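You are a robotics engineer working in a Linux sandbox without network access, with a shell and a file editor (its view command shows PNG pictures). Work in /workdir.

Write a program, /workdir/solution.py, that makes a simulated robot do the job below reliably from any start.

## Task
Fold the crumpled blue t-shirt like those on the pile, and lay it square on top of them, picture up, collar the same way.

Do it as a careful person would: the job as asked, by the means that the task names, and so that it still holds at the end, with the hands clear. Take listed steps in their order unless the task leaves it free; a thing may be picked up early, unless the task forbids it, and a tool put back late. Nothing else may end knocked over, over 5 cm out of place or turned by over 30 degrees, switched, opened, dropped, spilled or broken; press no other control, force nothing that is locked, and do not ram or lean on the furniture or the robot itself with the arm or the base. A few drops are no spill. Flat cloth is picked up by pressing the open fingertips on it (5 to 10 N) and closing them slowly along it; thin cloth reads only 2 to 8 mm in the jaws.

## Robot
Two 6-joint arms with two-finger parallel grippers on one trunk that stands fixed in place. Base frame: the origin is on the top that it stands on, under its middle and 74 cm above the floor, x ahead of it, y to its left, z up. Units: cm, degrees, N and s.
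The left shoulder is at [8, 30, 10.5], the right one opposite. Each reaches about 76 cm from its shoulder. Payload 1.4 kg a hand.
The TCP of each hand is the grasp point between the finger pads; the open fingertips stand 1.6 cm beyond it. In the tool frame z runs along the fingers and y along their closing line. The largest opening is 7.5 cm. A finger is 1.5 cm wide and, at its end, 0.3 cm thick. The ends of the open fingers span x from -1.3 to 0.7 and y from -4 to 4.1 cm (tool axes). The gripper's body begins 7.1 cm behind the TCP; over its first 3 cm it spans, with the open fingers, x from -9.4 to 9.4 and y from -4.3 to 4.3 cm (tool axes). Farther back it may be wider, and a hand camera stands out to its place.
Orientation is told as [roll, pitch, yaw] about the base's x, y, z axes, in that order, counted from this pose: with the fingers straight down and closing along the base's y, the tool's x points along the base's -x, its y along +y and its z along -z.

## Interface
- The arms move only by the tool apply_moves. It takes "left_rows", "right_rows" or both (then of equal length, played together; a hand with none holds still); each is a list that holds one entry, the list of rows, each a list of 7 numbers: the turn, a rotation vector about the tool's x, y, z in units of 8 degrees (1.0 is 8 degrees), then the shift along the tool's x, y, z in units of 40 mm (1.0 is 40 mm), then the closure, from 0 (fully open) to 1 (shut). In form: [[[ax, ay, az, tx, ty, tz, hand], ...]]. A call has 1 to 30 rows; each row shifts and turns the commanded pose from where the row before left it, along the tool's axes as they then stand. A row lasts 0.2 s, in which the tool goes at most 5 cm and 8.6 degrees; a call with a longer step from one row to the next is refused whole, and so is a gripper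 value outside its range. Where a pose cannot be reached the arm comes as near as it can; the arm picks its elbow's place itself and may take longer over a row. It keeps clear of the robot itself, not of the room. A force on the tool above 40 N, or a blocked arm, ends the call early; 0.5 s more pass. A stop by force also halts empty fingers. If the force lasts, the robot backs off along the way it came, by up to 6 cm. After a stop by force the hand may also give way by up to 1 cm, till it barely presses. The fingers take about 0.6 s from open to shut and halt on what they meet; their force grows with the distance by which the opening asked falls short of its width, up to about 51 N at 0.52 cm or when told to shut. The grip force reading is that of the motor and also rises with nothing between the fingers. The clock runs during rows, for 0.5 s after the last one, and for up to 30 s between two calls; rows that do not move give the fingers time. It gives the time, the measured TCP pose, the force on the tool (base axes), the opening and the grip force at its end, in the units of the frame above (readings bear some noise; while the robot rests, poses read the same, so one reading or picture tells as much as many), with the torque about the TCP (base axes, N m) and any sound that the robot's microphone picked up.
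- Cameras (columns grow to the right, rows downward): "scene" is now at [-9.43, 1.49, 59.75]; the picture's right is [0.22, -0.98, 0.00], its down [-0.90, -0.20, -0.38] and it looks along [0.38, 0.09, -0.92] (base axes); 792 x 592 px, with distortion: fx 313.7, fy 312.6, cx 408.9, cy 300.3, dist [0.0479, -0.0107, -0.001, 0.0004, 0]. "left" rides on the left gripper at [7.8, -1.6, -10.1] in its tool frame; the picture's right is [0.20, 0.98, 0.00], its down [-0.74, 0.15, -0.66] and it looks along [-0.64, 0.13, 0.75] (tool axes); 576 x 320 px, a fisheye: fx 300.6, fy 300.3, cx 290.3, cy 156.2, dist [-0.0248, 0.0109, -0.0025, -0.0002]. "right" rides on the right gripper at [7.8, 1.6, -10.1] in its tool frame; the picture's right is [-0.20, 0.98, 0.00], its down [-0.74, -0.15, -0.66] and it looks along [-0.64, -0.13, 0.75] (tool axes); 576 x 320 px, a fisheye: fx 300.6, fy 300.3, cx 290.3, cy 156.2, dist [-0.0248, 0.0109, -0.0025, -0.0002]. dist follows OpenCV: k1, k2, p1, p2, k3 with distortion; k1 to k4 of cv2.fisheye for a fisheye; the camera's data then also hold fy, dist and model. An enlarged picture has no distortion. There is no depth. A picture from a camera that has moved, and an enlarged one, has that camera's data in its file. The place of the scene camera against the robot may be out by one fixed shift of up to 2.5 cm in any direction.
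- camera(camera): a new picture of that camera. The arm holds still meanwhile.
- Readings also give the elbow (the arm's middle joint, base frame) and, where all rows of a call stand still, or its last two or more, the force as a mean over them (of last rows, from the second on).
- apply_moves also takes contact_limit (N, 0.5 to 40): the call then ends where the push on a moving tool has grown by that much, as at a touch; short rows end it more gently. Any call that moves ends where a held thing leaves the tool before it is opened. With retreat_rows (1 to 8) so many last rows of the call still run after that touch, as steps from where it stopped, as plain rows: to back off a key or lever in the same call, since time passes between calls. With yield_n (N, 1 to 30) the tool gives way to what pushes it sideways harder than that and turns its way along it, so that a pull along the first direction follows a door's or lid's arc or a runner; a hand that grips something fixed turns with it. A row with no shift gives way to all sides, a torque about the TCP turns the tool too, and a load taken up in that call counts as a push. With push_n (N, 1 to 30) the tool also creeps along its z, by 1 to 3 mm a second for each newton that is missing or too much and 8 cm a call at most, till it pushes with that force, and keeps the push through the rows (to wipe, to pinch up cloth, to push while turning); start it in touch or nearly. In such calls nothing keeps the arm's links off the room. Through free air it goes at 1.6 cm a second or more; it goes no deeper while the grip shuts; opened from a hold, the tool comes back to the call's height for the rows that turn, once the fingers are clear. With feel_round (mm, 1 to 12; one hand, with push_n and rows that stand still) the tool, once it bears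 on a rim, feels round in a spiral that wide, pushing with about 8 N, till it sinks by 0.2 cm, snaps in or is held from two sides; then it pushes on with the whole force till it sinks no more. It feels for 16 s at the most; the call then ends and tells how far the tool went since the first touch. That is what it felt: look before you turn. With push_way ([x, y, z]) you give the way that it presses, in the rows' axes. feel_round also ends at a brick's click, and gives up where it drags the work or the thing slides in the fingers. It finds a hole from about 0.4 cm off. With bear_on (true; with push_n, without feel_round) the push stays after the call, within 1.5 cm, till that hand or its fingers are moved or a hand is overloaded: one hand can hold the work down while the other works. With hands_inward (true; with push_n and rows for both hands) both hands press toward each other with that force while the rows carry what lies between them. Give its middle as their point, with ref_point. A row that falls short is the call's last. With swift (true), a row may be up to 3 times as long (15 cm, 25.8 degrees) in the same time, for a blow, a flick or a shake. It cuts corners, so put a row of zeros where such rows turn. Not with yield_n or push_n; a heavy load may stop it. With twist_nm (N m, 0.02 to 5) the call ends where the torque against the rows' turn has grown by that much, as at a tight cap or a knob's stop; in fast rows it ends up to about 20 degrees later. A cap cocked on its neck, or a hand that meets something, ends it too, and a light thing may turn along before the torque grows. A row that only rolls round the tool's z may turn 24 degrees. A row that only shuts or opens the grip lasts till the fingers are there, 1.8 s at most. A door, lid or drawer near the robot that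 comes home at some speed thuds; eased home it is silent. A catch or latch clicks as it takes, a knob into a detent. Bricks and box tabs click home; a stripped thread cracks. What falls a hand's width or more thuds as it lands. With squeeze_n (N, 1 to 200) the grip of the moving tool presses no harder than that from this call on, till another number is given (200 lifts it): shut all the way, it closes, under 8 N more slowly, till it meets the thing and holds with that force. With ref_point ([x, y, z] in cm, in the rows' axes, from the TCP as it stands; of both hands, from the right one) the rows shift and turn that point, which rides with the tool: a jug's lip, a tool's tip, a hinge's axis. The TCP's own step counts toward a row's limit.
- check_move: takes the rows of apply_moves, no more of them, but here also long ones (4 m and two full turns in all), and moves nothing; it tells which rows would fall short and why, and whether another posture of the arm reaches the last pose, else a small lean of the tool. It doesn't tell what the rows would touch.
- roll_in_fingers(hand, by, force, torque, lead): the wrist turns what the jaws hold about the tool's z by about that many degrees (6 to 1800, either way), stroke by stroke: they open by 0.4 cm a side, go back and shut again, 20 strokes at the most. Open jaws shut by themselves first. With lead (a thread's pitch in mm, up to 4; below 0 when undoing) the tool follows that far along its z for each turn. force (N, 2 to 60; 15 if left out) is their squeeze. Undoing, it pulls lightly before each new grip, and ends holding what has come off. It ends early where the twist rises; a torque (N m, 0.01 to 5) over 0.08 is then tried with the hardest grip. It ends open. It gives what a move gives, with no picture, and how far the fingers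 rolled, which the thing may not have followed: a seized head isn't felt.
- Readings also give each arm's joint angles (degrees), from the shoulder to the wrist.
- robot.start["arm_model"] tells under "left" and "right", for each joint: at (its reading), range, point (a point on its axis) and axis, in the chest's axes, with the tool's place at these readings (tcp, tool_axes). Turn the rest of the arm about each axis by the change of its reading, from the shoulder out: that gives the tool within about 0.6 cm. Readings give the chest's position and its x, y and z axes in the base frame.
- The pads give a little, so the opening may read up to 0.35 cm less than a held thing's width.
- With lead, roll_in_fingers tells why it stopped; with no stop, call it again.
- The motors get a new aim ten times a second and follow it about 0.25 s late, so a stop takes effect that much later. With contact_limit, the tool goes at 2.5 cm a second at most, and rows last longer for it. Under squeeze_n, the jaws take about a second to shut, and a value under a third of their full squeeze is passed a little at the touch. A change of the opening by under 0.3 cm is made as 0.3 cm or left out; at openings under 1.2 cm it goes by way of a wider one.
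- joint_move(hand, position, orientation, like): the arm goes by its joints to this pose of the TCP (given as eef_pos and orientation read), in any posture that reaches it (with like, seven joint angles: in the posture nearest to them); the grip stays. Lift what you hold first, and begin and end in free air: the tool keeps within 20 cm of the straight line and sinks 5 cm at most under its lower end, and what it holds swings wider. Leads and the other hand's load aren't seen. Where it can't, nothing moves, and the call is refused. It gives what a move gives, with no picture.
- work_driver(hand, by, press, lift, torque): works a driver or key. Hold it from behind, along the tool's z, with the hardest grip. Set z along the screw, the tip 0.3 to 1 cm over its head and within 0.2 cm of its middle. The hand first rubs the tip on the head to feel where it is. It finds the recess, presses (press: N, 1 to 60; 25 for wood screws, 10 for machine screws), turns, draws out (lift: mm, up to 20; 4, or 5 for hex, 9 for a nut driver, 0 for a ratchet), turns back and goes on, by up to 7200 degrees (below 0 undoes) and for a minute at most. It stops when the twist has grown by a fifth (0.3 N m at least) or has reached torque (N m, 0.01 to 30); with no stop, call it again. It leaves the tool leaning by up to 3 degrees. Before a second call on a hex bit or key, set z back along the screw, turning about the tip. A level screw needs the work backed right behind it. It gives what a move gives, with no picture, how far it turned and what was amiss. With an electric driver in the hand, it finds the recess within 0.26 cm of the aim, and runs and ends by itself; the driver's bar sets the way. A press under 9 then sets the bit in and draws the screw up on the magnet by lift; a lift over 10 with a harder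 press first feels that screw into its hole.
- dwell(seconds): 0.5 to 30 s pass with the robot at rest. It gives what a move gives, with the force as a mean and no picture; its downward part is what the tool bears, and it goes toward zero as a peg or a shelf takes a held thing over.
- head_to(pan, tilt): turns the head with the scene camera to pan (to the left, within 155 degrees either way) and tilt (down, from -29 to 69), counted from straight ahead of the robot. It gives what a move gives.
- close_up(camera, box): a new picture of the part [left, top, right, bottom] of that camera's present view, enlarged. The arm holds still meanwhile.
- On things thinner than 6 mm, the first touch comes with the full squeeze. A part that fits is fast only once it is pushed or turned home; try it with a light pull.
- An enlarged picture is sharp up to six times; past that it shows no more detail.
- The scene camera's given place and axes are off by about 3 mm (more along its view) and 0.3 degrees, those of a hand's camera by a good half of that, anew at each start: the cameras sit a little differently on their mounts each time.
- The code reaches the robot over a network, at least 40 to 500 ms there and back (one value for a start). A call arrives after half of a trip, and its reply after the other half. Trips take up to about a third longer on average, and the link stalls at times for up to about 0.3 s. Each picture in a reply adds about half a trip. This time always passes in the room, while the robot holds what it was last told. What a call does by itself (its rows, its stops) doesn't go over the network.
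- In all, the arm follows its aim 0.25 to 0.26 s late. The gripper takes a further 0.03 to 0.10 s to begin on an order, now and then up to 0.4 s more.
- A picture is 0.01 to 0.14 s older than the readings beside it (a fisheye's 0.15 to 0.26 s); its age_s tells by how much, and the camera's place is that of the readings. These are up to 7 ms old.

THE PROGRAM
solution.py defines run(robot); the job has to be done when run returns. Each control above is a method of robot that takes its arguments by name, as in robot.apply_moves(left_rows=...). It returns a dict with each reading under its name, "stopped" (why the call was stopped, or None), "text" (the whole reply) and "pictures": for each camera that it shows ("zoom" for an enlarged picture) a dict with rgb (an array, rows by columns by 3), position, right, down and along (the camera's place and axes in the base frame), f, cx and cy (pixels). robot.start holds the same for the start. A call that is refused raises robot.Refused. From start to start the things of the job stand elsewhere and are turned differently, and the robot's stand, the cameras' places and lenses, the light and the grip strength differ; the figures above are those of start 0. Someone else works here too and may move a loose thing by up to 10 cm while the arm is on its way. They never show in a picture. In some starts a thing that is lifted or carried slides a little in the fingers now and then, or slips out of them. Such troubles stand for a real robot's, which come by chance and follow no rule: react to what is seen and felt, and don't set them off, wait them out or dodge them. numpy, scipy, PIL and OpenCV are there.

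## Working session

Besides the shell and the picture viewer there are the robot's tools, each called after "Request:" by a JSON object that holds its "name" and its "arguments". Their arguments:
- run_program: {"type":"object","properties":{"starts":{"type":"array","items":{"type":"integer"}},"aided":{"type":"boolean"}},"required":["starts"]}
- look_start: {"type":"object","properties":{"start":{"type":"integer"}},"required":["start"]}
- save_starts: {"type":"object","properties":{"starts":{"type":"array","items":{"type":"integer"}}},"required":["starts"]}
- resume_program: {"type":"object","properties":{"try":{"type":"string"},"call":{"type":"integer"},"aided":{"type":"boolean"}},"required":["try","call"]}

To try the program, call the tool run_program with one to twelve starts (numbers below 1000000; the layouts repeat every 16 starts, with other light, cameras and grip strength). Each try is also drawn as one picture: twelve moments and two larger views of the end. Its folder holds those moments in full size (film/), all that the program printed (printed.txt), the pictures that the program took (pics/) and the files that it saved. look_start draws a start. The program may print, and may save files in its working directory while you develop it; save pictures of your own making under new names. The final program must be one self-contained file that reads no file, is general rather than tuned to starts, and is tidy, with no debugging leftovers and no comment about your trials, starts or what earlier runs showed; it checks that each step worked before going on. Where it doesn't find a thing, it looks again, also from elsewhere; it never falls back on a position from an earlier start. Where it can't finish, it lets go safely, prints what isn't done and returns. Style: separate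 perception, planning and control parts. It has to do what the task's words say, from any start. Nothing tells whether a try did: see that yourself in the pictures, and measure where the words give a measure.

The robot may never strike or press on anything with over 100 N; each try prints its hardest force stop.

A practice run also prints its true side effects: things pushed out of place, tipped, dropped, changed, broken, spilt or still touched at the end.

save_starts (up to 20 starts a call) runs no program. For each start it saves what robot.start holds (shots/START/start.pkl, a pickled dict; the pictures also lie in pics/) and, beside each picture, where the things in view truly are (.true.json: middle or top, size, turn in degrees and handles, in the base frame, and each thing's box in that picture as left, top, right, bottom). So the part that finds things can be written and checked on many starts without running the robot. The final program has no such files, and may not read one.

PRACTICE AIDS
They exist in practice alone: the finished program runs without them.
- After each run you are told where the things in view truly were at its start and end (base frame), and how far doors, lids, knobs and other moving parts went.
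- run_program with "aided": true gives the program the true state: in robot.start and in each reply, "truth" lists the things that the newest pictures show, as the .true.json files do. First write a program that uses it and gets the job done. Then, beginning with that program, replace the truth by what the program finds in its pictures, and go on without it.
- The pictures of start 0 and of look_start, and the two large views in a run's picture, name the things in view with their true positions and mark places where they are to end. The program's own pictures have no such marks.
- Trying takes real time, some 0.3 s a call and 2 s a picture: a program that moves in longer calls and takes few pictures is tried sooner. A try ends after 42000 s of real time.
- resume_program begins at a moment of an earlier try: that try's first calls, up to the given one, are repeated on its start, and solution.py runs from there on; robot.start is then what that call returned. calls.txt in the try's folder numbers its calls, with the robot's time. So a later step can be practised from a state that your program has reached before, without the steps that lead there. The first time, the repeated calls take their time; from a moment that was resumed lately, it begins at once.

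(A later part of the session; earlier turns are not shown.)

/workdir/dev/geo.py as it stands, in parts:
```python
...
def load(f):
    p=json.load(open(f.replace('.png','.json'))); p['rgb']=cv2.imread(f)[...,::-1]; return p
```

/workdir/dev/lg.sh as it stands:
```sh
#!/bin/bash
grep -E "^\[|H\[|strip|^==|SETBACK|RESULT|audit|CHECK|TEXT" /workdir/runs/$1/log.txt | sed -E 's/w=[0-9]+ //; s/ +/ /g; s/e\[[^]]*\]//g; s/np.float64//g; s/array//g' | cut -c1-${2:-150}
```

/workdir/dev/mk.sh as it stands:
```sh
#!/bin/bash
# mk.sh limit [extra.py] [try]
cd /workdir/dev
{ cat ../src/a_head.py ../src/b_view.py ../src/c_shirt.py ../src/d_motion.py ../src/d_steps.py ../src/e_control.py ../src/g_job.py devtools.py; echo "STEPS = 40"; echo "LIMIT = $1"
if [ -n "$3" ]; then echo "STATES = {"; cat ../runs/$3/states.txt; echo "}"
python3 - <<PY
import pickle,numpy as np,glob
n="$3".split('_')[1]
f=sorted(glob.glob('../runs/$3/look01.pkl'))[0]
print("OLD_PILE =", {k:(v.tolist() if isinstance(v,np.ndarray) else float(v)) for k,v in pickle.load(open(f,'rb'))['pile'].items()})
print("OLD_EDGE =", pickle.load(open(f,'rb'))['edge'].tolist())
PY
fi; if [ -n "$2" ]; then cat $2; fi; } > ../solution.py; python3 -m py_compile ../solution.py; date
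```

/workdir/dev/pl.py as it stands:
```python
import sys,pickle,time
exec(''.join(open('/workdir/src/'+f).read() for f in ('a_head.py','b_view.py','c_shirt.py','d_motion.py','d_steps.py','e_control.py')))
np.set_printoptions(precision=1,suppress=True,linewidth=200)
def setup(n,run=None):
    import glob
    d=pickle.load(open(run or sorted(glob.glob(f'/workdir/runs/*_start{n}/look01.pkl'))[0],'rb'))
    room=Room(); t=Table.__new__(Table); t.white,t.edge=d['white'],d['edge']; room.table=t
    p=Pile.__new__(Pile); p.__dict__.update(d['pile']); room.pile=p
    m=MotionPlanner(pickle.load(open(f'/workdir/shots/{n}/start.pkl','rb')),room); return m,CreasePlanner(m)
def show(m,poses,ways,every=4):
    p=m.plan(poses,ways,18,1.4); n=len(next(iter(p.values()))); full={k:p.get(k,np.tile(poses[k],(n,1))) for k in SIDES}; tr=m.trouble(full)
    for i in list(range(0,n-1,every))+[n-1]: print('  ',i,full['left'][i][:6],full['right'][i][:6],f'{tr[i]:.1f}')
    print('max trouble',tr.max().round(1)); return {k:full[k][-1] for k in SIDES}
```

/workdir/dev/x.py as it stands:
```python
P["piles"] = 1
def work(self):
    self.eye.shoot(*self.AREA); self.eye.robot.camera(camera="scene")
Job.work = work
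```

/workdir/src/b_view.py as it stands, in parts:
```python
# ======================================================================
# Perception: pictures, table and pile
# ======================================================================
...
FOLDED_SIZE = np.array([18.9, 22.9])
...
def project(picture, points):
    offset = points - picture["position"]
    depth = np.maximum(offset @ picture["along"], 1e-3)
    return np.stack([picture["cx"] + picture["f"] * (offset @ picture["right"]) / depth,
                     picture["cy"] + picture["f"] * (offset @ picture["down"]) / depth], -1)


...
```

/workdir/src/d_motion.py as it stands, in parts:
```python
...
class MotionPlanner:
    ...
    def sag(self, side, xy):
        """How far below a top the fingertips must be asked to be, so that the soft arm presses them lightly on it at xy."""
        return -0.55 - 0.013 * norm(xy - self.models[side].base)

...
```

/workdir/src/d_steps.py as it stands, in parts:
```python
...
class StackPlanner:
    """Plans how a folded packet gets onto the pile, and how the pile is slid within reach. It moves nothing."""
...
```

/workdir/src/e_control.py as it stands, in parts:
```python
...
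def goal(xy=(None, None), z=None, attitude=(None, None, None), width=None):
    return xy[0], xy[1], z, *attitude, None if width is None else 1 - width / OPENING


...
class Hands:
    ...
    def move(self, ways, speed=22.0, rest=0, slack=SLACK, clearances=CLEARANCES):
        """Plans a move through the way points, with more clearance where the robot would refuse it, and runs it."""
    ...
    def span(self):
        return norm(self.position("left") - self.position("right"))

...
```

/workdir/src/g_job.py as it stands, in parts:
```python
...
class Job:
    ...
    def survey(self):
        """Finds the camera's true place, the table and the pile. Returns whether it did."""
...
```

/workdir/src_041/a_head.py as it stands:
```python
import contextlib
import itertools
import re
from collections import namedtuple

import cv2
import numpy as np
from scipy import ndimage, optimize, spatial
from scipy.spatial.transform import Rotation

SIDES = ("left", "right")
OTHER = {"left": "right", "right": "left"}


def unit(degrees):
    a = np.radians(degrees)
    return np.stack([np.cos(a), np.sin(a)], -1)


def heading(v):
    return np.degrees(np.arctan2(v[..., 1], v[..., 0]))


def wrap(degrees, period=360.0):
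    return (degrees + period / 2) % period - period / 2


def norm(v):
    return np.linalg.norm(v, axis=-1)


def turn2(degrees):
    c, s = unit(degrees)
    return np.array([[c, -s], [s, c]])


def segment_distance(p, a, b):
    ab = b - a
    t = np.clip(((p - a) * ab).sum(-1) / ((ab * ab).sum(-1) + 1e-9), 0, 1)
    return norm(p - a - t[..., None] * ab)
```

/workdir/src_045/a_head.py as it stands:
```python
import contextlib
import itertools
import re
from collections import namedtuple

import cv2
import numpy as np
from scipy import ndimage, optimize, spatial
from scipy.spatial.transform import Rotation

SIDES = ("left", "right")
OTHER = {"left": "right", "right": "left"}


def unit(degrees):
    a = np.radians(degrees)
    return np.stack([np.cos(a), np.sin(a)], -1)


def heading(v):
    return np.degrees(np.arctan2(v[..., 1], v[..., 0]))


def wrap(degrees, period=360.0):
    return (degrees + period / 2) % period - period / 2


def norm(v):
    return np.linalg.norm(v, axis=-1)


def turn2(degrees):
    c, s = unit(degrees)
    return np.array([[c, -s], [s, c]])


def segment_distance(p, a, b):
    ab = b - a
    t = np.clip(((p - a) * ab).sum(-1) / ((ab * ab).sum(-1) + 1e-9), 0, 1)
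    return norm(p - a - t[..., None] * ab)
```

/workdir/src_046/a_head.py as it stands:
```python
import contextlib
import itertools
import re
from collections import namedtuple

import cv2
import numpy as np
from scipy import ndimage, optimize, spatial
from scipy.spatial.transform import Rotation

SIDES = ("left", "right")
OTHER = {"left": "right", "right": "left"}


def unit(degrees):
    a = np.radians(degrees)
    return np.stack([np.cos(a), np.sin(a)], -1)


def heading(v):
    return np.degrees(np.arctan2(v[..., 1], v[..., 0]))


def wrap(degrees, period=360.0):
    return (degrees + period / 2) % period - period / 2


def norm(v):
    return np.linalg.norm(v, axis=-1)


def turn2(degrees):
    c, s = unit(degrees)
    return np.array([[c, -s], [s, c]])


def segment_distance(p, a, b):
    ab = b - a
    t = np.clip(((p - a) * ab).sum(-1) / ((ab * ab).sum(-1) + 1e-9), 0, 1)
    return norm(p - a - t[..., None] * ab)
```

```bash
cd /workdir; python3 - <<'E'
import pickle
S=[109,125,141,157,173,189,205,221,237,253,269,285]
keys={}
for i,n in enumerate(S):
    s=pickle.load(open(f'shots/{n}/start.pkl','rb'))
    keys[tuple(round(float(v),2) for v in s['pictures']['scene']['position'])]=i
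print(keys)
open('dev/keys.py','w').write('KEYS = '+repr(keys)+'\n')
E
cat > dev/xs.py <<'E'
P["piles"] = 1
VARIANTS = [dict(ac=-2,d=2.5,yaw=25,z=1),dict(ac=-2,d=4.5,yaw=25,z=1),dict(ac=-2,d=2.5,yaw=50,z=1),dict(ac=-2,d=4.5,yaw=50,z=1),
  dict(ac=-3,d=4.5,yaw=50,z=1.8),dict(ac=-2,d=4.5,yaw=25,z=2.8),dict(ac=-1,d=3.5,yaw=45,z=1.4),dict(ac=-3,d=6,yaw=45,z=1.4),
  dict(press=0.3),dict(press=1.5),dict(press=3.0),dict(ac=-2,d=4.5,yaw=40,z=3.8)]
V = dict(VARIANTS[0])
def slide(self, centre, up):
    pile = self.room.pile
    line, turn, length = pile.up, np.clip(wrap(up - pile.up), -50, 50), FOLDED_SIZE[1]
    def ends(share, gap, rise):
        facing, goals = wrap(line + share * turn - 90), {}
        for side, sign, tilt, yaw in (("left", 1, 8, V.get("yaw", 25)), ("right", -1, 22, 25)):
            if "press" in V:
                xy = pile.centre + share * (centre - pile.centre) + turn2(facing) @ [-3, sign * 7.5]
                goals[side] = goal(xy, self.motion.sag(side, xy) + pile.height + (rise if gap > 0 else -V["press"]), (facing - sign * 25, 35, -sign * 15), 0.0)
            else:
                xy = pile.centre + share * (centre - pile.centre) + turn2(facing) @ [V["ac"], sign * (length / 2 + gap)]
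                goals[side] = goal(xy, self.motion.sag(side, xy) + rise, (facing - sign * yaw, 40, -sign * tilt), 0.0)
        return goals
    d, z = V.get("d", 1), V.get("z", 4)
    parts = ([ends(0, 3.5, 11), ends(0, 3.5, z)], [ends(0, -d, z)], [ends(share, -d, z) for share in np.linspace(0.2, 1, 5)],
             [ends(1, 3.5, z + 0.5), ends(1, 4.5, 11)])
    return *({side: [stop[side] for stop in part] for side in SIDES} for part in parts), length
StackPlanner.slide = slide
def slide_once(self, centre, up):
    approach, squeeze, slide, leave, length = self.stacking.slide(centre, up)
    self.hands.move(approach, speed=16)
    self.room.pile = None
    self.hands.move(squeeze, speed=5)
    for k in range(5):
        self.hands.move({s: w[k:k+1] for s, w in slide.items()}, speed=9)
        log("   span", self.hands.span())
    self.hands.move(leave, speed=9)
def do(self):
    V.clear(); V.update(VARIANTS[KEYS[tuple(round(float(v), 2) for v in self.hands.robot.start['pictures']['scene']['position'])]])
    log("VARIANT", V)
    self.survey(); home = self.room.pile
    slide_once(self, *self.stacking.HANDY_PLACE)
    if self.survey() and norm(self.room.pile.centre - self.stacking.HANDY_PLACE[0]) < 8:
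        slide_once(self, home.centre, home.up)
        self.survey()
Job.do = do
E
cat > /tmp/p1.py <<'E'
def log(*a): print(*a)
exec(open('/workdir/dev/pl.py').read())
P={}
class Job: pass
exec(open('/workdir/dev/xs.py').read())
def place(m,c,up):
    p=m.room.pile; p.centre=np.array(c,float); p.up=up; p.axes=turn2(up-90); p.height=4.2
m,_=setup(13,'/workdir/runs/041_start61/look01.pkl'); S=StackPlanner(m)
def parked(m): return {s:np.r_[m.models[s].base+19.5*unit(a),20.5,a,20,0,0.5] for s,a in (('left',0),('right',0))}
for k in map(int,sys.argv[1:]):
  V.clear(); V.update(VARIANTS[k]); print(V)
  for (c,up),(c2,up2) in ((((70.5,-14.9),91),((46,20),130)),):
    place(m,c,up); *parts,L=S.slide(np.array(c2,float),up2); poses=parked(m); pile=m.room.pile
    for i,w in enumerate(parts):
        m.room.pile=pile if i==0 else None
        poses=show(m,poses,w,50)
    m.room.pile=pile
E
python3 /tmp/p1.py 1 3 6 7 9
```

```text
{(-8.76, -3.74, 60.91): 0, (-9.51, -5.47, 61.25): 1, (-8.45, -3.18, 60.95): 2, (-8.38, -5.39, 62.23): 3, (-6.21, -0.1, 62.86): 4, (-8.04, -1.31, 60.83): 5, (-6.44, -2.4, 62.98): 6, (-7.77, -2.19, 61.28): 7, (-8.13, -4.94, 62.18): 8, (-7.91, -1.3, 60.95): 9, (-7.52, -1.03, 61.31): 10, (-7.74, -3.39, 61.74): 11}
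{'ac': -2, 'd': 4.5, 'yaw': 25, 'z': 1}
   0 [26.3 29.4 20.3 -0.5 20.4 -0.2] [ 26.3 -30.   20.3   0.5  20.4   0.4] 0.0
   19 [ 68.2   0.   -0.4 -17.5  49.1  -9.4] [ 68.8 -29.9  -0.4  21.   45.3  22.4] 0.1
max trouble 0.1
   0 [ 68.2  -0.4  -0.5 -16.1  49.1 -11.1] [ 68.8 -29.4  -0.4  20.9  45.2  22.4] 0.2
   5 [ 68.4  -8.   -0.5  -9.7  55.9 -22.9] [ 68.6 -21.9  -0.4  23.   44.1  21.9] 3.6
max trouble 3.6
   0 [ 67.8  -7.4  -0.5  -9.3  53.5 -23.3] [ 68.3 -21.3  -0.4  24.   43.8  21.9] 1.4
   14 [40. 24.  0. 15. 40. -8.] [48.9 13.4 -0.3 64.4 41.3 22.1] 0.0
max trouble 1.4
   0 [39.3 24.8  0.1 15.  40.  -8. ] [49.6 12.6 -0.3 64.1 41.7 22. ] 0.0
   6 [34.2 30.9 10.1 16.7 41.3 -4.3] [54.7  6.5  9.7 60.8 48.6 19.3] 0.0
max trouble 0.0
{'ac': -2, 'd': 4.5, 'yaw': 50, 'z': 1}
   0 [26.4 29.4 20.3 -1.  20.4 -0.2] [ 26.4 -30.   20.3   0.5  20.4   0.4] 0.0
   20 [ 68.2   0.   -0.4 -22.9  49.5  -9.1] [ 68.8 -29.9  -0.4  22.1  45.7  21.7] 0.3
max trouble 0.3
   0 [ 68.2  -0.3  -0.5 -21.1  49.5 -10.3] [ 68.8 -29.6  -0.4  21.9  45.7  21.8] 0.2
   6 [ 68.4  -8.   -0.5 -11.2  56.1 -22.6] [ 68.6 -21.9  -0.4  23.1  45.4  22. ] 3.7
max trouble 3.7
   0 [ 68.   -7.5  -0.5  -9.9  53.9 -23.7] [ 68.4 -21.4  -0.4  23.8  45.   22. ] 1.7
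   17 [ 40.  24.   0. -10.  40.  -8.] [48.9 13.4 -0.3 63.4 42.2 22. ] 0.0
max trouble 1.7
   0 [39.3 24.9  0.1 -9.3 39.7 -7.9] [49.6 12.6 -0.3 63.3 42.3 22. ] 0.0
   7 [34.2 30.9 10.1 -6.8 37.7  6.7] [54.7  6.5  9.7 61.3 48.6 18.6] 0.0
max trouble 0.0
{'ac': -1, 'd': 3.5, 'yaw': 45, 'z': 1.4}
   0 [26.3 29.4 20.3 -0.8 20.4 -0.2] [ 26.3 -30.   20.3   0.5  20.4   0.4] 0.0
   21 [ 69.2   0.   -0.1 -20.2  51.6 -10.5] [ 69.8 -29.9   0.   21.5  47.9  21.9] 0.4
max trouble 0.4
   0 [ 69.2  -0.2  -0.1 -18.7  51.5 -11.8] [ 69.8 -29.6   0.   21.3  47.8  21.9] 0.4
   6 [ 69.4  -7.   -0.1 -10.8  57.3 -22.9] [ 69.6 -22.9   0.   16.2  42.5  21.9] 3.3
max trouble 3.3
   0 [ 68.9  -6.5  -0.1 -10.5  55.1 -23.9] [ 69.4 -22.4   0.   17.4  42.4  21.9] 1.4
   16 [40.1 25.4  0.4 -5.  40.  -8. ] [50.3 13.3  0.  63.  42.6 21.8] 0.0
max trouble 1.4
   0 [39.5 26.2  0.5 -3.1 39.9 -8. ] [51.  12.5  0.1 62.8 43.2 21.8] 0.0
   8 [35.  31.6 10.1 -0.9 39.2  7.6] [55.5  7.1  9.6 60.6 50.4 19.1] 0.0
max trouble 0.0
{'ac': -3, 'd': 6, 'yaw': 45, 'z': 1.4}
   0 [26.3 29.4 20.3 -0.9 20.4 -0.2] [ 26.3 -30.   20.3   0.5  20.4   0.4] 0.0
   19 [ 67.2  -0.   -0.  -33.8  49.3  -7.7] [ 67.8 -29.9   0.   22.7  44.1  21.9] 0.0
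max trouble 0.0
   0 [ 67.2  -0.4  -0.  -32.   49.4  -8.2] [ 67.8 -29.5   0.   22.6  44.3  21.8] 0.0
   7 [ 67.4  -9.5  -0.1 -13.9  56.7 -21.6] [ 67.6 -20.4   0.   29.5  44.3  22. ] 2.9
max trouble 2.9
   0 [ 67.   -9.   -0.1 -14.8  54.8 -21.9] [ 67.3 -19.9   0.   30.2  43.9  22.1] 1.3
   15 [40.2 22.2  0.4 -5.  40.  -8. ] [47.2 13.9  0.1 65.  40.  22. ] 0.0
max trouble 1.3
   0 [39.5 23.   0.5 -5.  40.  -8. ] [47.9 13.1  0.1 64.6 40.9 22. ] 0.0
   7 [33.4 30.3 10.1 -2.2 39.5  2.7] [54.   5.9  9.7 61.8 47.2 19.3] 0.0
max trouble 0.0
{'press': 1.5}
   0 [26.3 29.3 20.4 -0.5 20.3 -0.3] [ 26.3 -29.8  20.4   0.5  20.3   0.3] 0.0
   19 [ 67.4  -7.5   6.7 -20.5  59.7 -15.2] [ 67.6 -22.5   6.8  22.   43.5  14.8] 0.0
max trouble 0.0
   0 [ 67.4  -7.5   4.  -20.9  58.  -17.2] [ 67.6 -22.5   4.1  23.   41.8  14.2] 0.0
   1 [ 67.4  -7.5   1.2 -20.2  56.  -17. ] [ 67.6 -22.5   1.3  23.8  40.4  14.6] 0.1
max trouble 0.1
   0 [ 66.7  -6.7   1.2 -19.8  53.6 -16.7] [ 67.2 -21.7   1.3  24.8  39.8  14.6] 0.0
   13 [ 38.9  23.8   1.7  15.   35.  -15. ] [48.5 12.3  1.4 63.6 36.7 14.9] 0.0
max trouble 0.0
   0 [ 38.9  23.8   2.7  15.   35.  -15. ] [48.5 12.3  2.3 63.5 37.2 14.7] 0.0
   5 [ 38.9  23.8  14.2  15.   35.  -15. ] [48.5 12.3 13.9 61.2 45.8 12.6] 0.0
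max trouble 0.0
```

```bash
cd /workdir; python3 - <<'E'
s=open('dev/xs.py').read()
s=s.replace('[V["ac"], sign * (length / 2 + gap)]','[V["ac"], sign * (length / 2 + gap) + (V.get("sh", 0) if gap < 0 and share == 0 else 0)]')
s=s.replace("dict(ac=-2,d=4.5,yaw=50,z=1),","dict(ac=-2,d=4.5,yaw=50,z=1,sh=3.5),").replace("dict(ac=-1,d=3.5,yaw=45,z=1.4),dict(ac=-3,d=6,yaw=45,z=1.4)","dict(ac=-1,d=3.5,yaw=45,z=1.4,sh=3),dict(ac=-3,d=6,yaw=45,z=1.4,sh=4)")
open('dev/xs.py','w').write(s)
E
cat dev/keys.py dev/xs.py > dev/x.py; bash dev/mk.sh 275 x.py
```

```text
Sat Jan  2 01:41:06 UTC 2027
```

Request:
{"name": "run_program", "arguments": {"starts": [109,125,141,157,173,189,205,221,237,253,269,285], "aided": true}}

```text
start 109: the program ran to its end; ended at 36 s after 30 calls; force stops 0; side effects: shirt pile was pushed out of place; picture: runs/049_start109/film.png
truly, at the start (base frame, cm): blue t-shirt middle [30.7, -16.6, 2.4], its own corners (two of the hem, then the upper outer ends) [[27.7, -16.1, 0.1], [29.3, -18.1, 0.1], [36.2, -16.4, 0.1], [26.1, -23.4, 0.7]], the middle of its top edge [33.1, -11.0, 1.0], 23% lying open; folded blue t-shirt middle [70.5, -14.9, 3.1], turned 1.0 degrees; folded blue t-shirt middle [71.3, -15.0, 1.0], turned -1.0 degrees
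truly, at the end (base frame, cm): blue t-shirt middle [30.7, -16.6, 2.4], its own corners (two of the hem, then the upper outer ends) [[27.7, -16.1, 0.1], [29.3, -18.1, 0.1], [36.2, -16.4, 0.1], [26.1, -23.4, 0.7]], the middle of its top edge [33.1, -11.0, 1.0], 23% lying open
Not done: the shirt is not folded and on the pile.

start 125: the program ran to its end; ended at 36 s after 30 calls; force stops 0; side effects: shirt pile was pushed out of place; picture: runs/049_start125/film.png
truly, at the start (base frame, cm): blue t-shirt middle [30.7, -16.6, 2.4], its own corners (two of the hem, then the upper outer ends) [[27.7, -16.1, 0.1], [29.3, -18.1, 0.1], [36.2, -16.4, 0.1], [26.1, -23.4, 0.7]], the middle of its top edge [33.1, -11.0, 1.0], 23% lying open; folded blue t-shirt middle [70.5, -14.9, 3.1], turned 1.0 degrees; folded blue t-shirt middle [71.3, -15.0, 1.0], turned -1.0 degrees
truly, at the end (base frame, cm): blue t-shirt middle [30.7, -16.6, 2.4], its own corners (two of the hem, then the upper outer ends) [[27.7, -16.1, 0.1], [29.3, -18.1, 0.1], [36.2, -16.4, 0.1], [26.1, -23.4, 0.7]], the middle of its top edge [33.1, -11.0, 1.0], 23% lying open
Not done: the shirt is not folded and on the pile.

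start 141: the program ran to its end; ended at 35 s after 30 calls; force stops 0; side effects: shirt pile was pushed out of place; picture: runs/049_start141/film.png
truly, at the start (base frame, cm): blue t-shirt middle [30.7, -16.6, 2.4], its own corners (two of the hem, then the upper outer ends) [[27.7, -16.1, 0.1], [29.3, -18.1, 0.1], [36.2, -16.4, 0.1], [26.1, -23.4, 0.7]], the middle of its top edge [33.1, -11.0, 1.0], 23% lying open; folded blue t-shirt middle [70.5, -14.9, 3.1], turned 1.0 degrees; folded blue t-shirt middle [71.3, -15.0, 1.0], turned -1.0 degrees
truly, at the end (base frame, cm): blue t-shirt middle [30.7, -16.6, 2.4], its own corners (two of the hem, then the upper outer ends) [[27.7, -16.1, 0.1], [29.3, -18.1, 0.1], [36.2, -16.4, 0.1], [26.1, -23.4, 0.7]], the middle of its top edge [33.1, -11.0, 1.0], 23% lying open
Not done: the shirt is not folded and on the pile.

start 157: the program ran to its end; ended at 21 s after 16 calls; force stops 1, the hardest at 40 N; side effects: shirt pile was pushed out of place; picture: runs/049_start157/film.png
truly, at the start (base frame, cm): blue t-shirt middle [30.7, -16.6, 2.4], its own corners (two of the hem, then the upper outer ends) [[27.7, -16.1, 0.1], [29.3, -18.1, 0.1], [36.2, -16.4, 0.1], [26.1, -23.4, 0.7]], the middle of its top edge [33.1, -11.0, 1.0], 23% lying open; folded blue t-shirt middle [70.5, -14.9, 3.1], turned 1.0 degrees; folded blue t-shirt middle [71.3, -15.0, 1.0], turned -1.0 degrees
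truly, at the end (base frame, cm): blue t-shirt middle [30.7, -16.6, 2.4], its own corners (two of the hem, then the upper outer ends) [[27.7, -16.1, 0.1], [29.3, -18.1, 0.1], [36.2, -16.4, 0.1], [26.1, -23.4, 0.7]], the middle of its top edge [33.1, -11.0, 1.0], 23% lying open; folded blue t-shirt middle [71.8, -4.1, 3.1], turned -15.0 degrees; folded blue t-shirt middle [72.6, -4.6, 1.0], turned -25.0 degrees
Not done: the shirt is not folded and on the pile; stopped in row 5 (right hand): the force on the tool passed its limit at 40 N (the readings are from after the stop); the commanded pose is now the measured one.

start 173: the program ran to its end; ended at 37 s after 30 calls; force stops 0; side effects: shirt pile was pushed out of place; picture: runs/049_start173/film.png
truly, at the start (base frame, cm): blue t-shirt middle [30.7, -16.6, 2.4], its own corners (two of the hem, then the upper outer ends) [[27.7, -16.1, 0.1], [29.3, -18.1, 0.1], [36.2, -16.4, 0.1], [26.1, -23.4, 0.7]], the middle of its top edge [33.1, -11.0, 1.0], 23% lying open; folded blue t-shirt middle [70.5, -14.9, 3.1], turned 1.0 degrees; folded blue t-shirt middle [71.3, -15.0, 1.0], turned -1.0 degrees
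truly, at the end (base frame, cm): blue t-shirt middle [30.7, -16.6, 2.4], its own corners (two of the hem, then the upper outer ends) [[27.7, -16.1, 0.1], [29.3, -18.1, 0.1], [36.2, -16.4, 0.1], [26.1, -23.4, 0.7]], the middle of its top edge [33.1, -11.0, 1.0], 23% lying open
Not done: the shirt is not folded and on the pile.

start 189: the program ran to its end; ended at 39 s after 30 calls; force stops 0; side effects: shirt pile was pushed out of place; picture: runs/049_start189/film.png
truly, at the start (base frame, cm): blue t-shirt middle [30.7, -16.6, 2.4], its own corners (two of the hem, then the upper outer ends) [[27.7, -16.1, 0.1], [29.3, -18.1, 0.1], [36.2, -16.4, 0.1], [26.1, -23.4, 0.7]], the middle of its top edge [33.1, -11.0, 1.0], 23% lying open; folded blue t-shirt middle [70.5, -14.9, 3.1], turned 1.0 degrees; folded blue t-shirt middle [71.3, -15.0, 1.0], turned -1.0 degrees
truly, at the end (base frame, cm): blue t-shirt middle [30.7, -16.6, 2.4], its own corners (two of the hem, then the upper outer ends) [[27.7, -16.1, 0.1], [29.3, -18.1, 0.1], [36.2, -16.4, 0.1], [26.1, -23.4, 0.7]], the middle of its top edge [33.1, -11.0, 1.0], 23% lying open; folded blue t-shirt middle [59.6, 20.7, 1.0], turned 9.0 degrees
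Not done: the shirt is not folded and on the pile.

start 205: the program ran to its end; ended at 71 s after 60 calls; force stops 0; side effects: shirt pile was pushed out of place; shirt pile was pushed out of place; picture: runs/049_start205/film.png
truly, at the start (base frame, cm): blue t-shirt middle [30.7, -16.6, 2.4], its own corners (two of the hem, then the upper outer ends) [[27.7, -16.1, 0.1], [29.3, -18.1, 0.1], [36.2, -16.4, 0.1], [26.1, -23.4, 0.7]], the middle of its top edge [33.1, -11.0, 1.0], 23% lying open; folded blue t-shirt middle [70.5, -14.9, 3.1], turned 1.0 degrees; folded blue t-shirt middle [71.3, -15.0, 1.0], turned -1.0 degrees
truly, at the end (base frame, cm): blue t-shirt middle [30.7, -16.6, 2.4], its own corners (two of the hem, then the upper outer ends) [[27.7, -16.1, 0.1], [29.3, -18.1, 0.1], [36.2, -16.4, 0.1], [26.1, -23.4, 0.7]], the middle of its top edge [33.1, -11.0, 1.0], 23% lying open; folded blue t-shirt middle [57.1, 27.7, 3.1], turned 101.0 degrees; folded blue t-shirt middle [55.9, 26.7, 1.0], turned 21.0 degrees
Not done: the shirt is not folded and on the pile.

start 221: the program ran to its end; ended at 44 s after 38 calls; force stops 0; side effects: shirt pile was pushed out of place; shirt pile was pushed out of place; picture: runs/049_start221/film.png
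truly, at the start (base frame, cm): blue t-shirt middle [30.7, -16.6, 2.4], its own corners (two of the hem, then the upper outer ends) [[27.7, -16.1, 0.1], [29.3, -18.1, 0.1], [36.2, -16.4, 0.1], [26.1, -23.4, 0.7]], the middle of its top edge [33.1, -11.0, 1.0], 23% lying open; folded blue t-shirt middle [70.5, -14.9, 3.1], turned 1.0 degrees; folded blue t-shirt middle [71.3, -15.0, 1.0], turned -1.0 degrees
truly, at the end (base frame, cm): blue t-shirt middle [30.7, -16.6, 2.4], its own corners (two of the hem, then the upper outer ends) [[27.7, -16.1, 0.1], [29.3, -18.1, 0.1], [36.2, -16.4, 0.1], [26.1, -23.4, 0.7]], the middle of its top edge [33.1, -11.0, 1.0], 23% lying open
Not done: the shirt is not folded and on the pile.

start 237: the program ran to its end; ended at 41 s after 38 calls; force stops 0; side effects: shirt pile was pushed out of place; picture: runs/049_start237/film.png
truly, at the start (base frame, cm): blue t-shirt middle [30.7, -16.6, 2.4], its own corners (two of the hem, then the upper outer ends) [[27.7, -16.1, 0.1], [29.3, -18.1, 0.1], [36.2, -16.4, 0.1], [26.1, -23.4, 0.7]], the middle of its top edge [33.1, -11.0, 1.0], 23% lying open; folded blue t-shirt middle [70.5, -14.9, 3.1], turned 1.0 degrees; folded blue t-shirt middle [71.3, -15.0, 1.0], turned -1.0 degrees
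truly, at the end (base frame, cm): blue t-shirt middle [30.7, -16.6, 2.4], its own corners (two of the hem, then the upper outer ends) [[27.7, -16.1, 0.1], [29.3, -18.1, 0.1], [36.2, -16.4, 0.1], [26.1, -23.4, 0.7]], the middle of its top edge [33.1, -11.0, 1.0], 23% lying open
Not done: the shirt is not folded and on the pile.

start 253: the program ran to its end; ended at 34 s after 30 calls; force stops 0; side effects: shirt pile was pushed out of place; picture: runs/049_start253/film.png
truly, at the start (base frame, cm): blue t-shirt middle [30.7, -16.6, 2.4], its own corners (two of the hem, then the upper outer ends) [[27.7, -16.1, 0.1], [29.3, -18.1, 0.1], [36.2, -16.4, 0.1], [26.1, -23.4, 0.7]], the middle of its top edge [33.1, -11.0, 1.0], 23% lying open; folded blue t-shirt middle [70.5, -14.9, 3.1], turned 1.0 degrees; folded blue t-shirt middle [71.3, -15.0, 1.0], turned -1.0 degrees
truly, at the end (base frame, cm): blue t-shirt middle [30.7, -16.6, 2.4], its own corners (two of the hem, then the upper outer ends) [[27.7, -16.1, 0.1], [29.3, -18.1, 0.1], [36.2, -16.4, 0.1], [26.1, -23.4, 0.7]], the middle of its top edge [33.1, -11.0, 1.0], 23% lying open; folded blue t-shirt middle [54.8, 9.6, 3.1], turned -50.0 degrees; folded blue t-shirt middle [55.0, 8.5, 1.0], turned -52.0 degrees
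Not done: the shirt is not folded and on the pile.

start 269: the program ran to its end; ended at 34 s after 30 calls; force stops 0; side effects: shirt pile was pushed out of place; picture: runs/049_start269/film.png
truly, at the start (base frame, cm): blue t-shirt middle [30.7, -16.6, 2.4], its own corners (two of the hem, then the upper outer ends) [[27.7, -16.1, 0.1], [29.3, -18.1, 0.1], [36.2, -16.4, 0.1], [26.1, -23.4, 0.7]], the middle of its top edge [33.1, -11.0, 1.0], 23% lying open; folded blue t-shirt middle [70.5, -14.9, 3.1], turned 1.0 degrees; folded blue t-shirt middle [71.3, -15.0, 1.0], turned -1.0 degrees
truly, at the end (base frame, cm): blue t-shirt middle [30.7, -16.6, 2.4], its own corners (two of the hem, then the upper outer ends) [[27.7, -16.1, 0.1], [29.3, -18.1, 0.1], [36.2, -16.4, 0.1], [26.1, -23.4, 0.7]], the middle of its top edge [33.1, -11.0, 1.0], 23% lying open; folded blue t-shirt middle [55.1, 9.9, 3.1], turned -40.0 degrees; folded blue t-shirt middle [55.3, 8.9, 1.0], turned -42.0 degrees
Not done: the shirt is not folded and on the pile.

start 285: the program ran to its end; ended at 38 s after 30 calls; force stops 0; side effects: shirt pile was pushed out of place; picture: runs/049_start285/film.png
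truly, at the start (base frame, cm): blue t-shirt middle [30.7, -16.6, 2.4], its own corners (two of the hem, then the upper outer ends) [[27.7, -16.1, 0.1], [29.3, -18.1, 0.1], [36.2, -16.4, 0.1], [26.1, -23.4, 0.7]], the middle of its top edge [33.1, -11.0, 1.0], 23% lying open; folded blue t-shirt middle [70.5, -14.9, 3.1], turned 1.0 degrees; folded blue t-shirt middle [71.3, -15.0, 1.0], turned -1.0 degrees
truly, at the end (base frame, cm): blue t-shirt middle [30.7, -16.6, 2.4], its own corners (two of the hem, then the upper outer ends) [[27.7, -16.1, 0.1], [29.3, -18.1, 0.1], [36.2, -16.4, 0.1], [26.1, -23.4, 0.7]], the middle of its top edge [33.1, -11.0, 1.0], 23% lying open
Not done: the shirt is not folded and on the pile.
```

```bash
cd /workdir; for n in 109 125 141 157 173 189 205 221 237 253 269 285; do echo "## $n"; grep -E "VARIANT|slide_once>" runs/049_start$n/log.txt | sed -E 's/w=[0-9]+ //; s/\[slide_once>move\] //; s/ w0.0//g' | cut -c1-260 | head -5; grep "   pile" runs/049_start$n/log.txt | tail -n +2; done
```

```text
## 109
VARIANT {'ac': -2, 'd': 2.5, 'yaw': 25, 'z': 1}
t=12.5 | l [68.7 -0.3  0.6] e[ 0.1 -0.   1.1] a[-15  50 -11] F-0.5 | r [ 68.8 -30.1   1. ] e[0.2 0.1 1.4] a[22 46 22] F-0.1  PILE [([70.5, -14.9, 3.1], 1.0), ([71.3, -15.0, 1.0], -1.0)]
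t=15.2 | l [69.1 -4.5  0.2] e[0.5 1.9 0.7] a[-10  55 -21] F3.4 | r [ 69.1 -26.9   0.3] e[ 0.5 -2.7  0.7] a[23 44 22] F2.2  PILE [([70.8, -15.4, 3.1], 1.0), ([71.7, -15.5, 1.0], -2.0)]
t=17.6 | l [63.6  0.7 -0.4] e[1.2 0.3 0. ] a[-17  40  -8] F0.9 | r [ 66.6 -20.8   0.3] e[ 1.6 -3.5  0.6] a[33 40 22] F0.3  PILE [([70.0, -10.2, 3.1], 0.0), ([71.5, -9.7, 1.0], -8.0)]
t=19.8 | l [56.5  6.3 -0.5] e[ 0.1 -0.6 -0.2] a[-9 40 -8] F1.0 | r [ 62.9 -12.7   0.4] e[ 1.6 -2.4  0.7] a[41 40 22] F2.8  PILE [([70.6, -3.8, 3.1], -20.0), ([71.3, -4.2, 1.0], -28.0)]
   pile [71.2 -1.7] 43.059626218775854 4.2 0.7369664743144411
## 125
VARIANT {'ac': -2, 'd': 4.5, 'yaw': 25, 'z': 1}
t=12.8 | l [68.   0.4  1. ] e[-0.   0.4  1.4] a[-18  49  -9] F0.7 | r [ 68.8 -29.6   0.5] e[-0.2  0.2  0.8] a[22 46 22] F0.8  PILE [([71.3, -15.0, 1.0], -1.0), ([70.5, -14.9, 3.1], 1.0)]
t=15.9 | l [69.7 -4.2  0.3] e[1.4 3.8 0.8] a[-10  56 -23] F6.0 | r [ 69.8 -26.4   0.3] e[ 1.  -4.6  0.7] a[24 45 22] F-0.5  PILE [([71.5, -15.2, 3.1], -1.0), ([72.5, -15.2, 1.0], -4.0)]
t=18.1 | l [64.5  0.7 -0. ] e[2.  2.  0.4] a[-15  40  -8] F0.7 | r [ 68.1 -21.3   0.3] e[ 3.3 -6.3  0.7] a[34 41 22] F4.0  PILE [([69.6, -9.7, 1.0], 4.0), ([69.3, -10.2, 3.1], 7.0)]
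t=20.2 | l [57.4  6.8 -0.5] e[ 0.7  1.7 -0.2] a[-8 40 -8] F2.3 | r [ 64.7 -13.6   0.3] e[ 3.8 -5.5  0.6] a[42 40 22] F1.7  PILE [([65.6, -2.8, 3.1], 13.0), ([66.2, -1.8, 1.0], 5.0)]
   pile [62.6 13.4] 80.53466426536714 6.300000000000001 2.297438736034607
## 141
VARIANT {'ac': -2, 'd': 2.5, 'yaw': 50, 'z': 1}
t=12.5 | l [68.7 -0.7  1.3] e[0.5 0.  1.8] a[-22  50 -10] F0.6 | r [ 69.3 -30.4   0.4] e[-0.   0.2  0.7] a[22 48 22] F0.3  PILE [([70.5, -14.9, 3.1], 1.0), ([71.3, -15.0, 1.0], -1.0)]
t=15.4 | l [69.3 -4.6  0.7] e[0.9 2.1 1.2] a[-12  55 -21] F1.8 | r [ 69.6 -27.    0.3] e[ 0.5 -2.4  0.7] a[24 45 22] F-0.4  PILE [([71.1, -15.6, 3.1], 1.0), ([72.0, -15.5, 1.0], -2.0)]
t=17.7 | l [63.2 -0.6 -0.3] e[ 0.9 -0.7  0.1] a[-40  40  -8] F-0.2 | r [ 66.7 -19.7   0.3] e[ 1.4 -2.1  0.7] a[34 41 22] F3.0  PILE [([71.8, -9.7, 3.1], -10.0), ([73.1, -9.3, 1.0], -15.0)]
t=19.8 | l [57.6  5.   0.8] e[ 1.3 -1.6  1.1] a[-33  40  -8] F1.5 | r [ 62.9 -12.2   0.3] e[ 1.3 -1.7  0.7] a[42 40 22] F0.6  PILE [([72.5, -5.0, 3.1], -32.0), ([73.0, -5.5, 1.0], -37.0)]
   pile [73.4 -4.9] 43.977098367786255 4.2 0.11292948328605006
## 157
VARIANT {'ac': -2, 'd': 4.5, 'yaw': 50, 'z': 1, 'sh': 3.5}
t=13.2 | l [68.2 -0.3  1.5] e[0.5 0.  1.9] a[-25  49  -9] F0.2 | r [ 68.9 -30.    0.3] e[0.1 0.2 0.7] a[23 47 22] F-0.4  PILE [([70.5, -14.9, 3.1], 1.0), ([71.3, -15.0, 1.0], -1.0)]
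t=17.2 | l [68.8 -1.7  0.2] e[0.9 3.2 0.7] a[-15  52 -16] F4.1 | r [ 69.8 -23.7   0.3] e[ 1.4 -5.   0.7] a[26 44 22] F0.5  PILE [([71.4, -12.4, 3.1], 1.0), ([72.3, -12.4, 1.0], -2.0)]
t=19.3 | l [63.8  0.5 -0.4] e[1.5 2.2 0. ] a[-40  42  -8] F1.9 | r [ 67.6 -20.8   0.3] e[ 3.  -5.4  0.6] a[35 40 22] F-0.2  PILE [([70.2, -10.2, 3.1], 5.0), ([71.4, -9.6, 1.0], -3.0)]
t=20.9 STOP stopped in row 5 (right hand): the force on the tool passed its limit at 40 N (the readings are from after the stop); the commanded pose is now the measured one | l [62.3  1.2  1.4] e[ 5.7 -3.7  1.7] a[-33  40  -8] F0.3 | r [ 64.4 -14.2   0.4] e[ 3
## 173
VARIANT {'ac': -3, 'd': 4.5, 'yaw': 50, 'z': 1.8}
t=12.7 | l [68.1 -0.4  1.9] e[0.5 0.  1.5] a[-34  51  -7] F0.7 | r [ 68.4 -30.2   1.6] e[0.1 0.2 1.1] a[23 46 22] F1.5  PILE [([70.5, -14.9, 3.1], 1.0), ([71.3, -15.0, 1.0], -1.0)]
t=15.9 | l [69.2 -4.6  1. ] e[1.4 3.8 0.7] a[-17  57 -18] F4.8 | r [ 69.2 -26.5   0.9] e[ 1.1 -4.2  0.5] a[25 44 22] F-0.4  PILE [([71.7, -15.6, 3.4], 1.0), ([72.5, -15.3, 1.2], -2.0)]
t=18.4 | l [62.8  0.6 -0.2] e[ 0.8  2.4 -0.6] a[-41  41  -8] F4.7 | r [ 66.2 -20.5   0.3] e[ 2.1 -4.9 -0.1] a[34 40 22] F0.3  PILE [([69.2, -10.0, 3.1], 3.0), ([71.3, -9.6, 1.0], -6.0)]
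t=20.6 | l [57.5  3.8  1.2] e[ 1.4 -0.8  0.6] a[-33  40  -8] F0.2 | r [60.9 -9.9  0.4] e[ 0.8 -1.2 -0.1] a[42 40 22] F0.7  PILE [([69.9, -1.3, 3.1], -16.0), ([71.3, -2.7, 1.0], -28.0)]
   pile [70.5 -0.6] 50.4887929788624 4.2 1.4632715564747325
## 189
VARIANT {'ac': -2, 'd': 4.5, 'yaw': 25, 'z': 2.8}
t=13.4 | l [68.3  0.   2.3] e[0.1 0.2 0.9] a[-23  51  -8] F0.2 | r [ 69.1 -29.8   2.2] e[0.1 0.2 0.8] a[22 47 22] F0.8  PILE [([71.3, -15.0, 1.0], -1.0), ([70.5, -14.9, 3.1], 1.0)]
t=16.7 | l [70.2 -4.7  2.5] e[1.8 3.4 1.2] a[-18  59 -16] F3.3 | r [ 69.6 -25.7   1.8] e[ 0.8 -3.6  0.4] a[23 44 22] F0.2  PILE [([71.7, -14.5, 1.0], -3.0), ([72.0, -15.3, 3.4], 2.0)]
t=19.2 | l [63.6  1.2  0.5] e[ 1.   2.7 -0.9] a[-16  40  -8] F0.4 | r [ 67.  -19.2   2.4] e[ 2.2 -4.   0.9] a[34 41 22] F1.5  PILE [([71.3, -12.7, 1.0], -2.0), ([69.1, -8.9, 3.7], 7.0)]
t=21.6 | l [57.2  6.5  0.7] e[ 0.3  1.5 -0.9] a[-8 40 -8] F1.2 | r [ 63.7 -11.9   2.4] e[ 2.9 -3.7  0.9] a[42 40 22] F1.7  PILE [([71.2, -12.4, 1.0], -2.0), ([64.1, -1.5, 2.9], 22.0)]
   pile [ 70.5 -12.3] 86.11202030393204 2.1 0.7698586945060352
## 205
VARIANT {'ac': -1, 'd': 3.5, 'yaw': 45, 'z': 1.4, 'sh': 3}
t=11.9 | l [69.8 -0.3  1.8] e[ 0.6 -0.1  1.8] a[-19  52 -11] F1.7 | r [ 69.4 -30.    1.1] e[0.1 0.2 1.1] a[18 45 22] F0.4  PILE [([70.5, -14.9, 3.1], 1.0), ([71.3, -15.0, 1.0], -1.0)]
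t=15.4 | l [70.1 -2.   0.4] e[0.8 2.3 0.5] a[-13  55 -17] F4.8 | r [ 70.  -24.2   0.3] e[ 0.7 -4.1  0.3] a[22 45 22] F1.7  PILE [([71.4, -13.0, 3.2], 0.0), ([72.3, -12.9, 1.1], -2.0)]
t=17.8 | l [64.4  1.9 -0.2] e[ 1.1  2.4 -0.2] a[-36  42  -8] F1.8 | r [ 67.7 -20.5   0.4] e[ 2.2 -4.3  0.3] a[32 41 22] F3.3  PILE [([68.8, -8.7, 1.0], 5.0), ([68.6, -9.2, 3.1], 9.0)]
t=19.9 | l [58.   7.2 -0.5] e[ 0.6  1.  -0.6] a[-29  40  -8] F0.8 | r [ 65.  -14.4   0.3] e[ 3.2 -5.4  0.2] a[41 40 22] F-0.5  PILE [([64.5, -2.7, 1.0], 14.0), ([64.4, -3.1, 3.1], 17.0)]
   pile [48.4 20.7] 138.97921927967593 8.4 0.8869081951242416
## 221
VARIANT {'ac': -3, 'd': 6, 'yaw': 45, 'z': 1.4, 'sh': 4}
t=13.1 | l [66.9 -0.3  1.9] e[ 0.4 -0.1  2. ] a[-39  49  -8] F1.6 | r [ 67.5 -30.    0.6] e[-0.1  0.1  0.5] a[24 45 22] F-0.6  PILE [([70.5, -14.9, 3.1], 1.0), ([71.3, -15.0, 1.0], -1.0)]
t=17.4 | l [68.1 -1.4 -0.3] e[ 1.4  4.4 -0.2] a[-21  52 -12] F2.6 | r [ 68.6 -22.1   0.3] e[ 1.5 -5.5  0.3] a[29 44 22] F-0.3  PILE [([71.2, -11.8, 3.1], 6.0), ([74.6, -11.8, 1.0], -12.0)]
t=19.7 | l [63.1  0.1 -0.2] e[ 1.7  3.3 -0.2] a[-35  40  -8] F1.9 | r [ 66.4 -19.7   0.3] e[ 3.2 -5.8  0.3] a[35 40 22] F1.3  PILE [([69.3, -9.5, 3.1], 12.0), ([73.7, -9.8, 1.0], -14.0)]
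t=22.0 | l [58.4  3.5  1.3] e[2.4 0.2 1.2] a[-28  40  -8] F0.7 | r [59.8 -7.2  0.6] e[ 0.6 -0.1  0.5] a[42 40 22] F0.3  PILE [([72.8, -3.9, 1.7], -41.0), ([70.5, 3.3, 3.3], 22.0)]
## 237
VARIANT {'press': 0.3}
t=13.4 | l [67.1 -7.6  7.8] e[0. 0. 1.] a[-21  59 -15] F-0.1 | r [ 67.5 -22.5   7.9] e[-0.   0.1  1. ] a[24 44 15] F1.3  PILE [([70.5, -14.9, 3.1], 1.0), ([71.3, -15.0, 1.0], -1.0)]
t=15.8 | l [67.1 -7.7  3.4] e[ 0.  -0.1  1. ] a[-21  56 -15] F1.5 | r [ 67.7 -22.6   4.1] e[0.1 0.  1.6] a[24 41 15] F1.4  PILE [([70.5, -14.9, 3.0], 1.0), ([71.3, -15.0, 1.0], -1.0)]
t=18.3 | l [61.4 -1.2  2.6] e[ 0.2 -0.1  0. ] a[-15  36 -15] F0.5 | r [ 65.5 -17.1   3.9] e[ 1.7 -1.2  1.3] a[33 37 15] F2.3  PILE [([71.0, -12.3, 1.0], -6.0), ([69.8, -11.0, 2.9], -6.0)]
t=20.6 | l [55.2  4.9  1.1] e[-0.3 -0.3 -1.6] a[ -8  35 -15] F-2.3 | r [61.9 -9.7  4. ] e[ 1.9 -0.7  1.4] a[42 35 15] F3.4  PILE [([68.6, -8.5, 1.0], -33.0), ([68.9, -6.7, 2.9], -33.0)]
## 253
VARIANT {'press': 1.5}
t=12.0 | l [67.9 -7.6  7.4] e[0.1 0.2 0.7] a[-21  61 -15] F-1.0 | r [ 68.1 -22.7   7.7] e[0.  0.1 0.9] a[22 44 15] F1.1  PILE [([70.5, -14.9, 3.1], 1.0), ([71.3, -15.0, 1.0], -1.0)]
t=14.5 | l [68.2 -7.9  3.3] e[ 0.4 -0.1  2.1] a[-16  57 -19] F1.4 | r [ 68.8 -22.6   4. ] e[0.7 0.2 2.7] a[23 41 15] F1.8  PILE [([70.6, -14.9, 3.0], 1.0), ([71.4, -15.0, 1.0], -1.0)]
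t=16.8 | l [61.6 -1.4 -0.1] e[-0.2 -0.1 -1.4] a[-16  36 -15] F-1.6 | r [ 66.4 -16.7   3.9] e[ 2.2 -0.6  2.5] a[32 36 15] F3.5  PILE [([70.3, -14.8, 2.9], 1.0), ([71.2, -14.9, 1.0], -2.0)]
t=18.9 | l [55.9  4.6  0.5] e[-0.  -0.6 -0.9] a[ -8  35 -15] F-1.3 | r [ 62.9 -10.    3.8] e[ 2.7 -0.8  2.4] a[42 35 15] F4.2  PILE [([67.6, -9.6, 2.9], -16.0), ([68.4, -10.1, 1.0], -18.0)]
   pile [54.2  8.8] 40.38110843352568 4.2 0.7036904463274809
## 269
VARIANT {'press': 3.0}
t=11.8 | l [67.9 -7.8  7.7] e[ 0.1 -0.   1. ] a[-22  61 -16] F1.2 | r [ 67.6 -22.8   7.5] e[-0.1 -0.1  0.6] a[22 44 15] F-1.0  PILE [([70.5, -14.9, 3.1], 1.0), ([71.3, -15.0, 1.0], -1.0)]
t=14.6 | l [68.6 -8.1  3. ] e[ 0.8 -0.4  3.3] a[ -9  54 -24] F2.8 | r [ 68.9 -22.7   3.7] e[1.2 0.1 3.8] a[22 39 15] F4.7  PILE [([70.6, -14.8, 2.8], 2.0), ([71.4, -14.9, 1.0], -1.0)]
t=16.9 | l [61.8 -1.4  0. ] e[ 0.  -0.2  0.2] a[-17  36 -15] F-0.2 | r [ 66.4 -16.2   3.8] e[ 2.6 -0.2  3.9] a[33 35 15] F5.9  PILE [([70.6, -14.8, 2.9], 2.0), ([71.3, -14.9, 1.0], -1.0)]
t=18.9 | l [57.   3.9  0.6] e[ 1.1 -1.3  0.7] a[ -9  35 -15] F0.7 | r [ 63.7 -10.3   3.7] e[ 3.6 -1.1  3.8] a[41 35 15] F7.4  PILE [([68.3, -10.0, 2.8], -8.0), ([69.6, -10.3, 1.0], -11.0)]
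   pile [54.5  9. ] 51.374952638603 4.2 0.7579413752437433
## 285
VARIANT {'ac': -2, 'd': 4.5, 'yaw': 40, 'z': 3.8}
t=13.1 | l [68.4 -0.3  3. ] e[0.1 0.1 0.7] a[-36  54  -8] F0.3 | r [ 68.9 -30.    2.8] e[-0.   0.2  0.4] a[22 47 22] F1.1  PILE [([70.5, -14.9, 3.1], 1.0), ([71.3, -15.0, 1.0], -1.0)]
t=16.3 | l [68.7 -8.2  3.6] e[0.2 0.1 1.3] a[-23  61 -12] F1.3 | r [ 69.2 -23.    2.5] e[ 0.5 -0.8  0. ] a[22 44 22] F1.4  PILE [([71.1, -11.8, 3.1], 0.0), ([71.6, -13.7, 1.0], -1.0)]
t=18.7 | l [63.2 -2.1  2.6] e[ 0.6 -0.5  0.2] a[-31  42  -8] F2.5 | r [ 65.6 -15.8   2.5] e[ 0.8 -0.5  0. ] a[33 41 22] F1.2  PILE [([71.6, -13.6, 1.0], -2.0), ([69.3, -5.3, 4.1], -5.0)]
t=21.1 | l [57.2  4.5  2.2] e[ 0.3 -0.4 -0.3] a[-23  40  -8] F1.4 | r [60.9 -9.1  1.3] e[ 0.1 -0.8 -1.2] a[42 40 22] F-1.1  PILE [([63.7, 1.8, 2.5], -1.0), ([71.6, -13.6, 1.0], -2.0)]
   pile [ 71.4 -14.3] 87.97868569709307 2.1 0.8576876385822704
```

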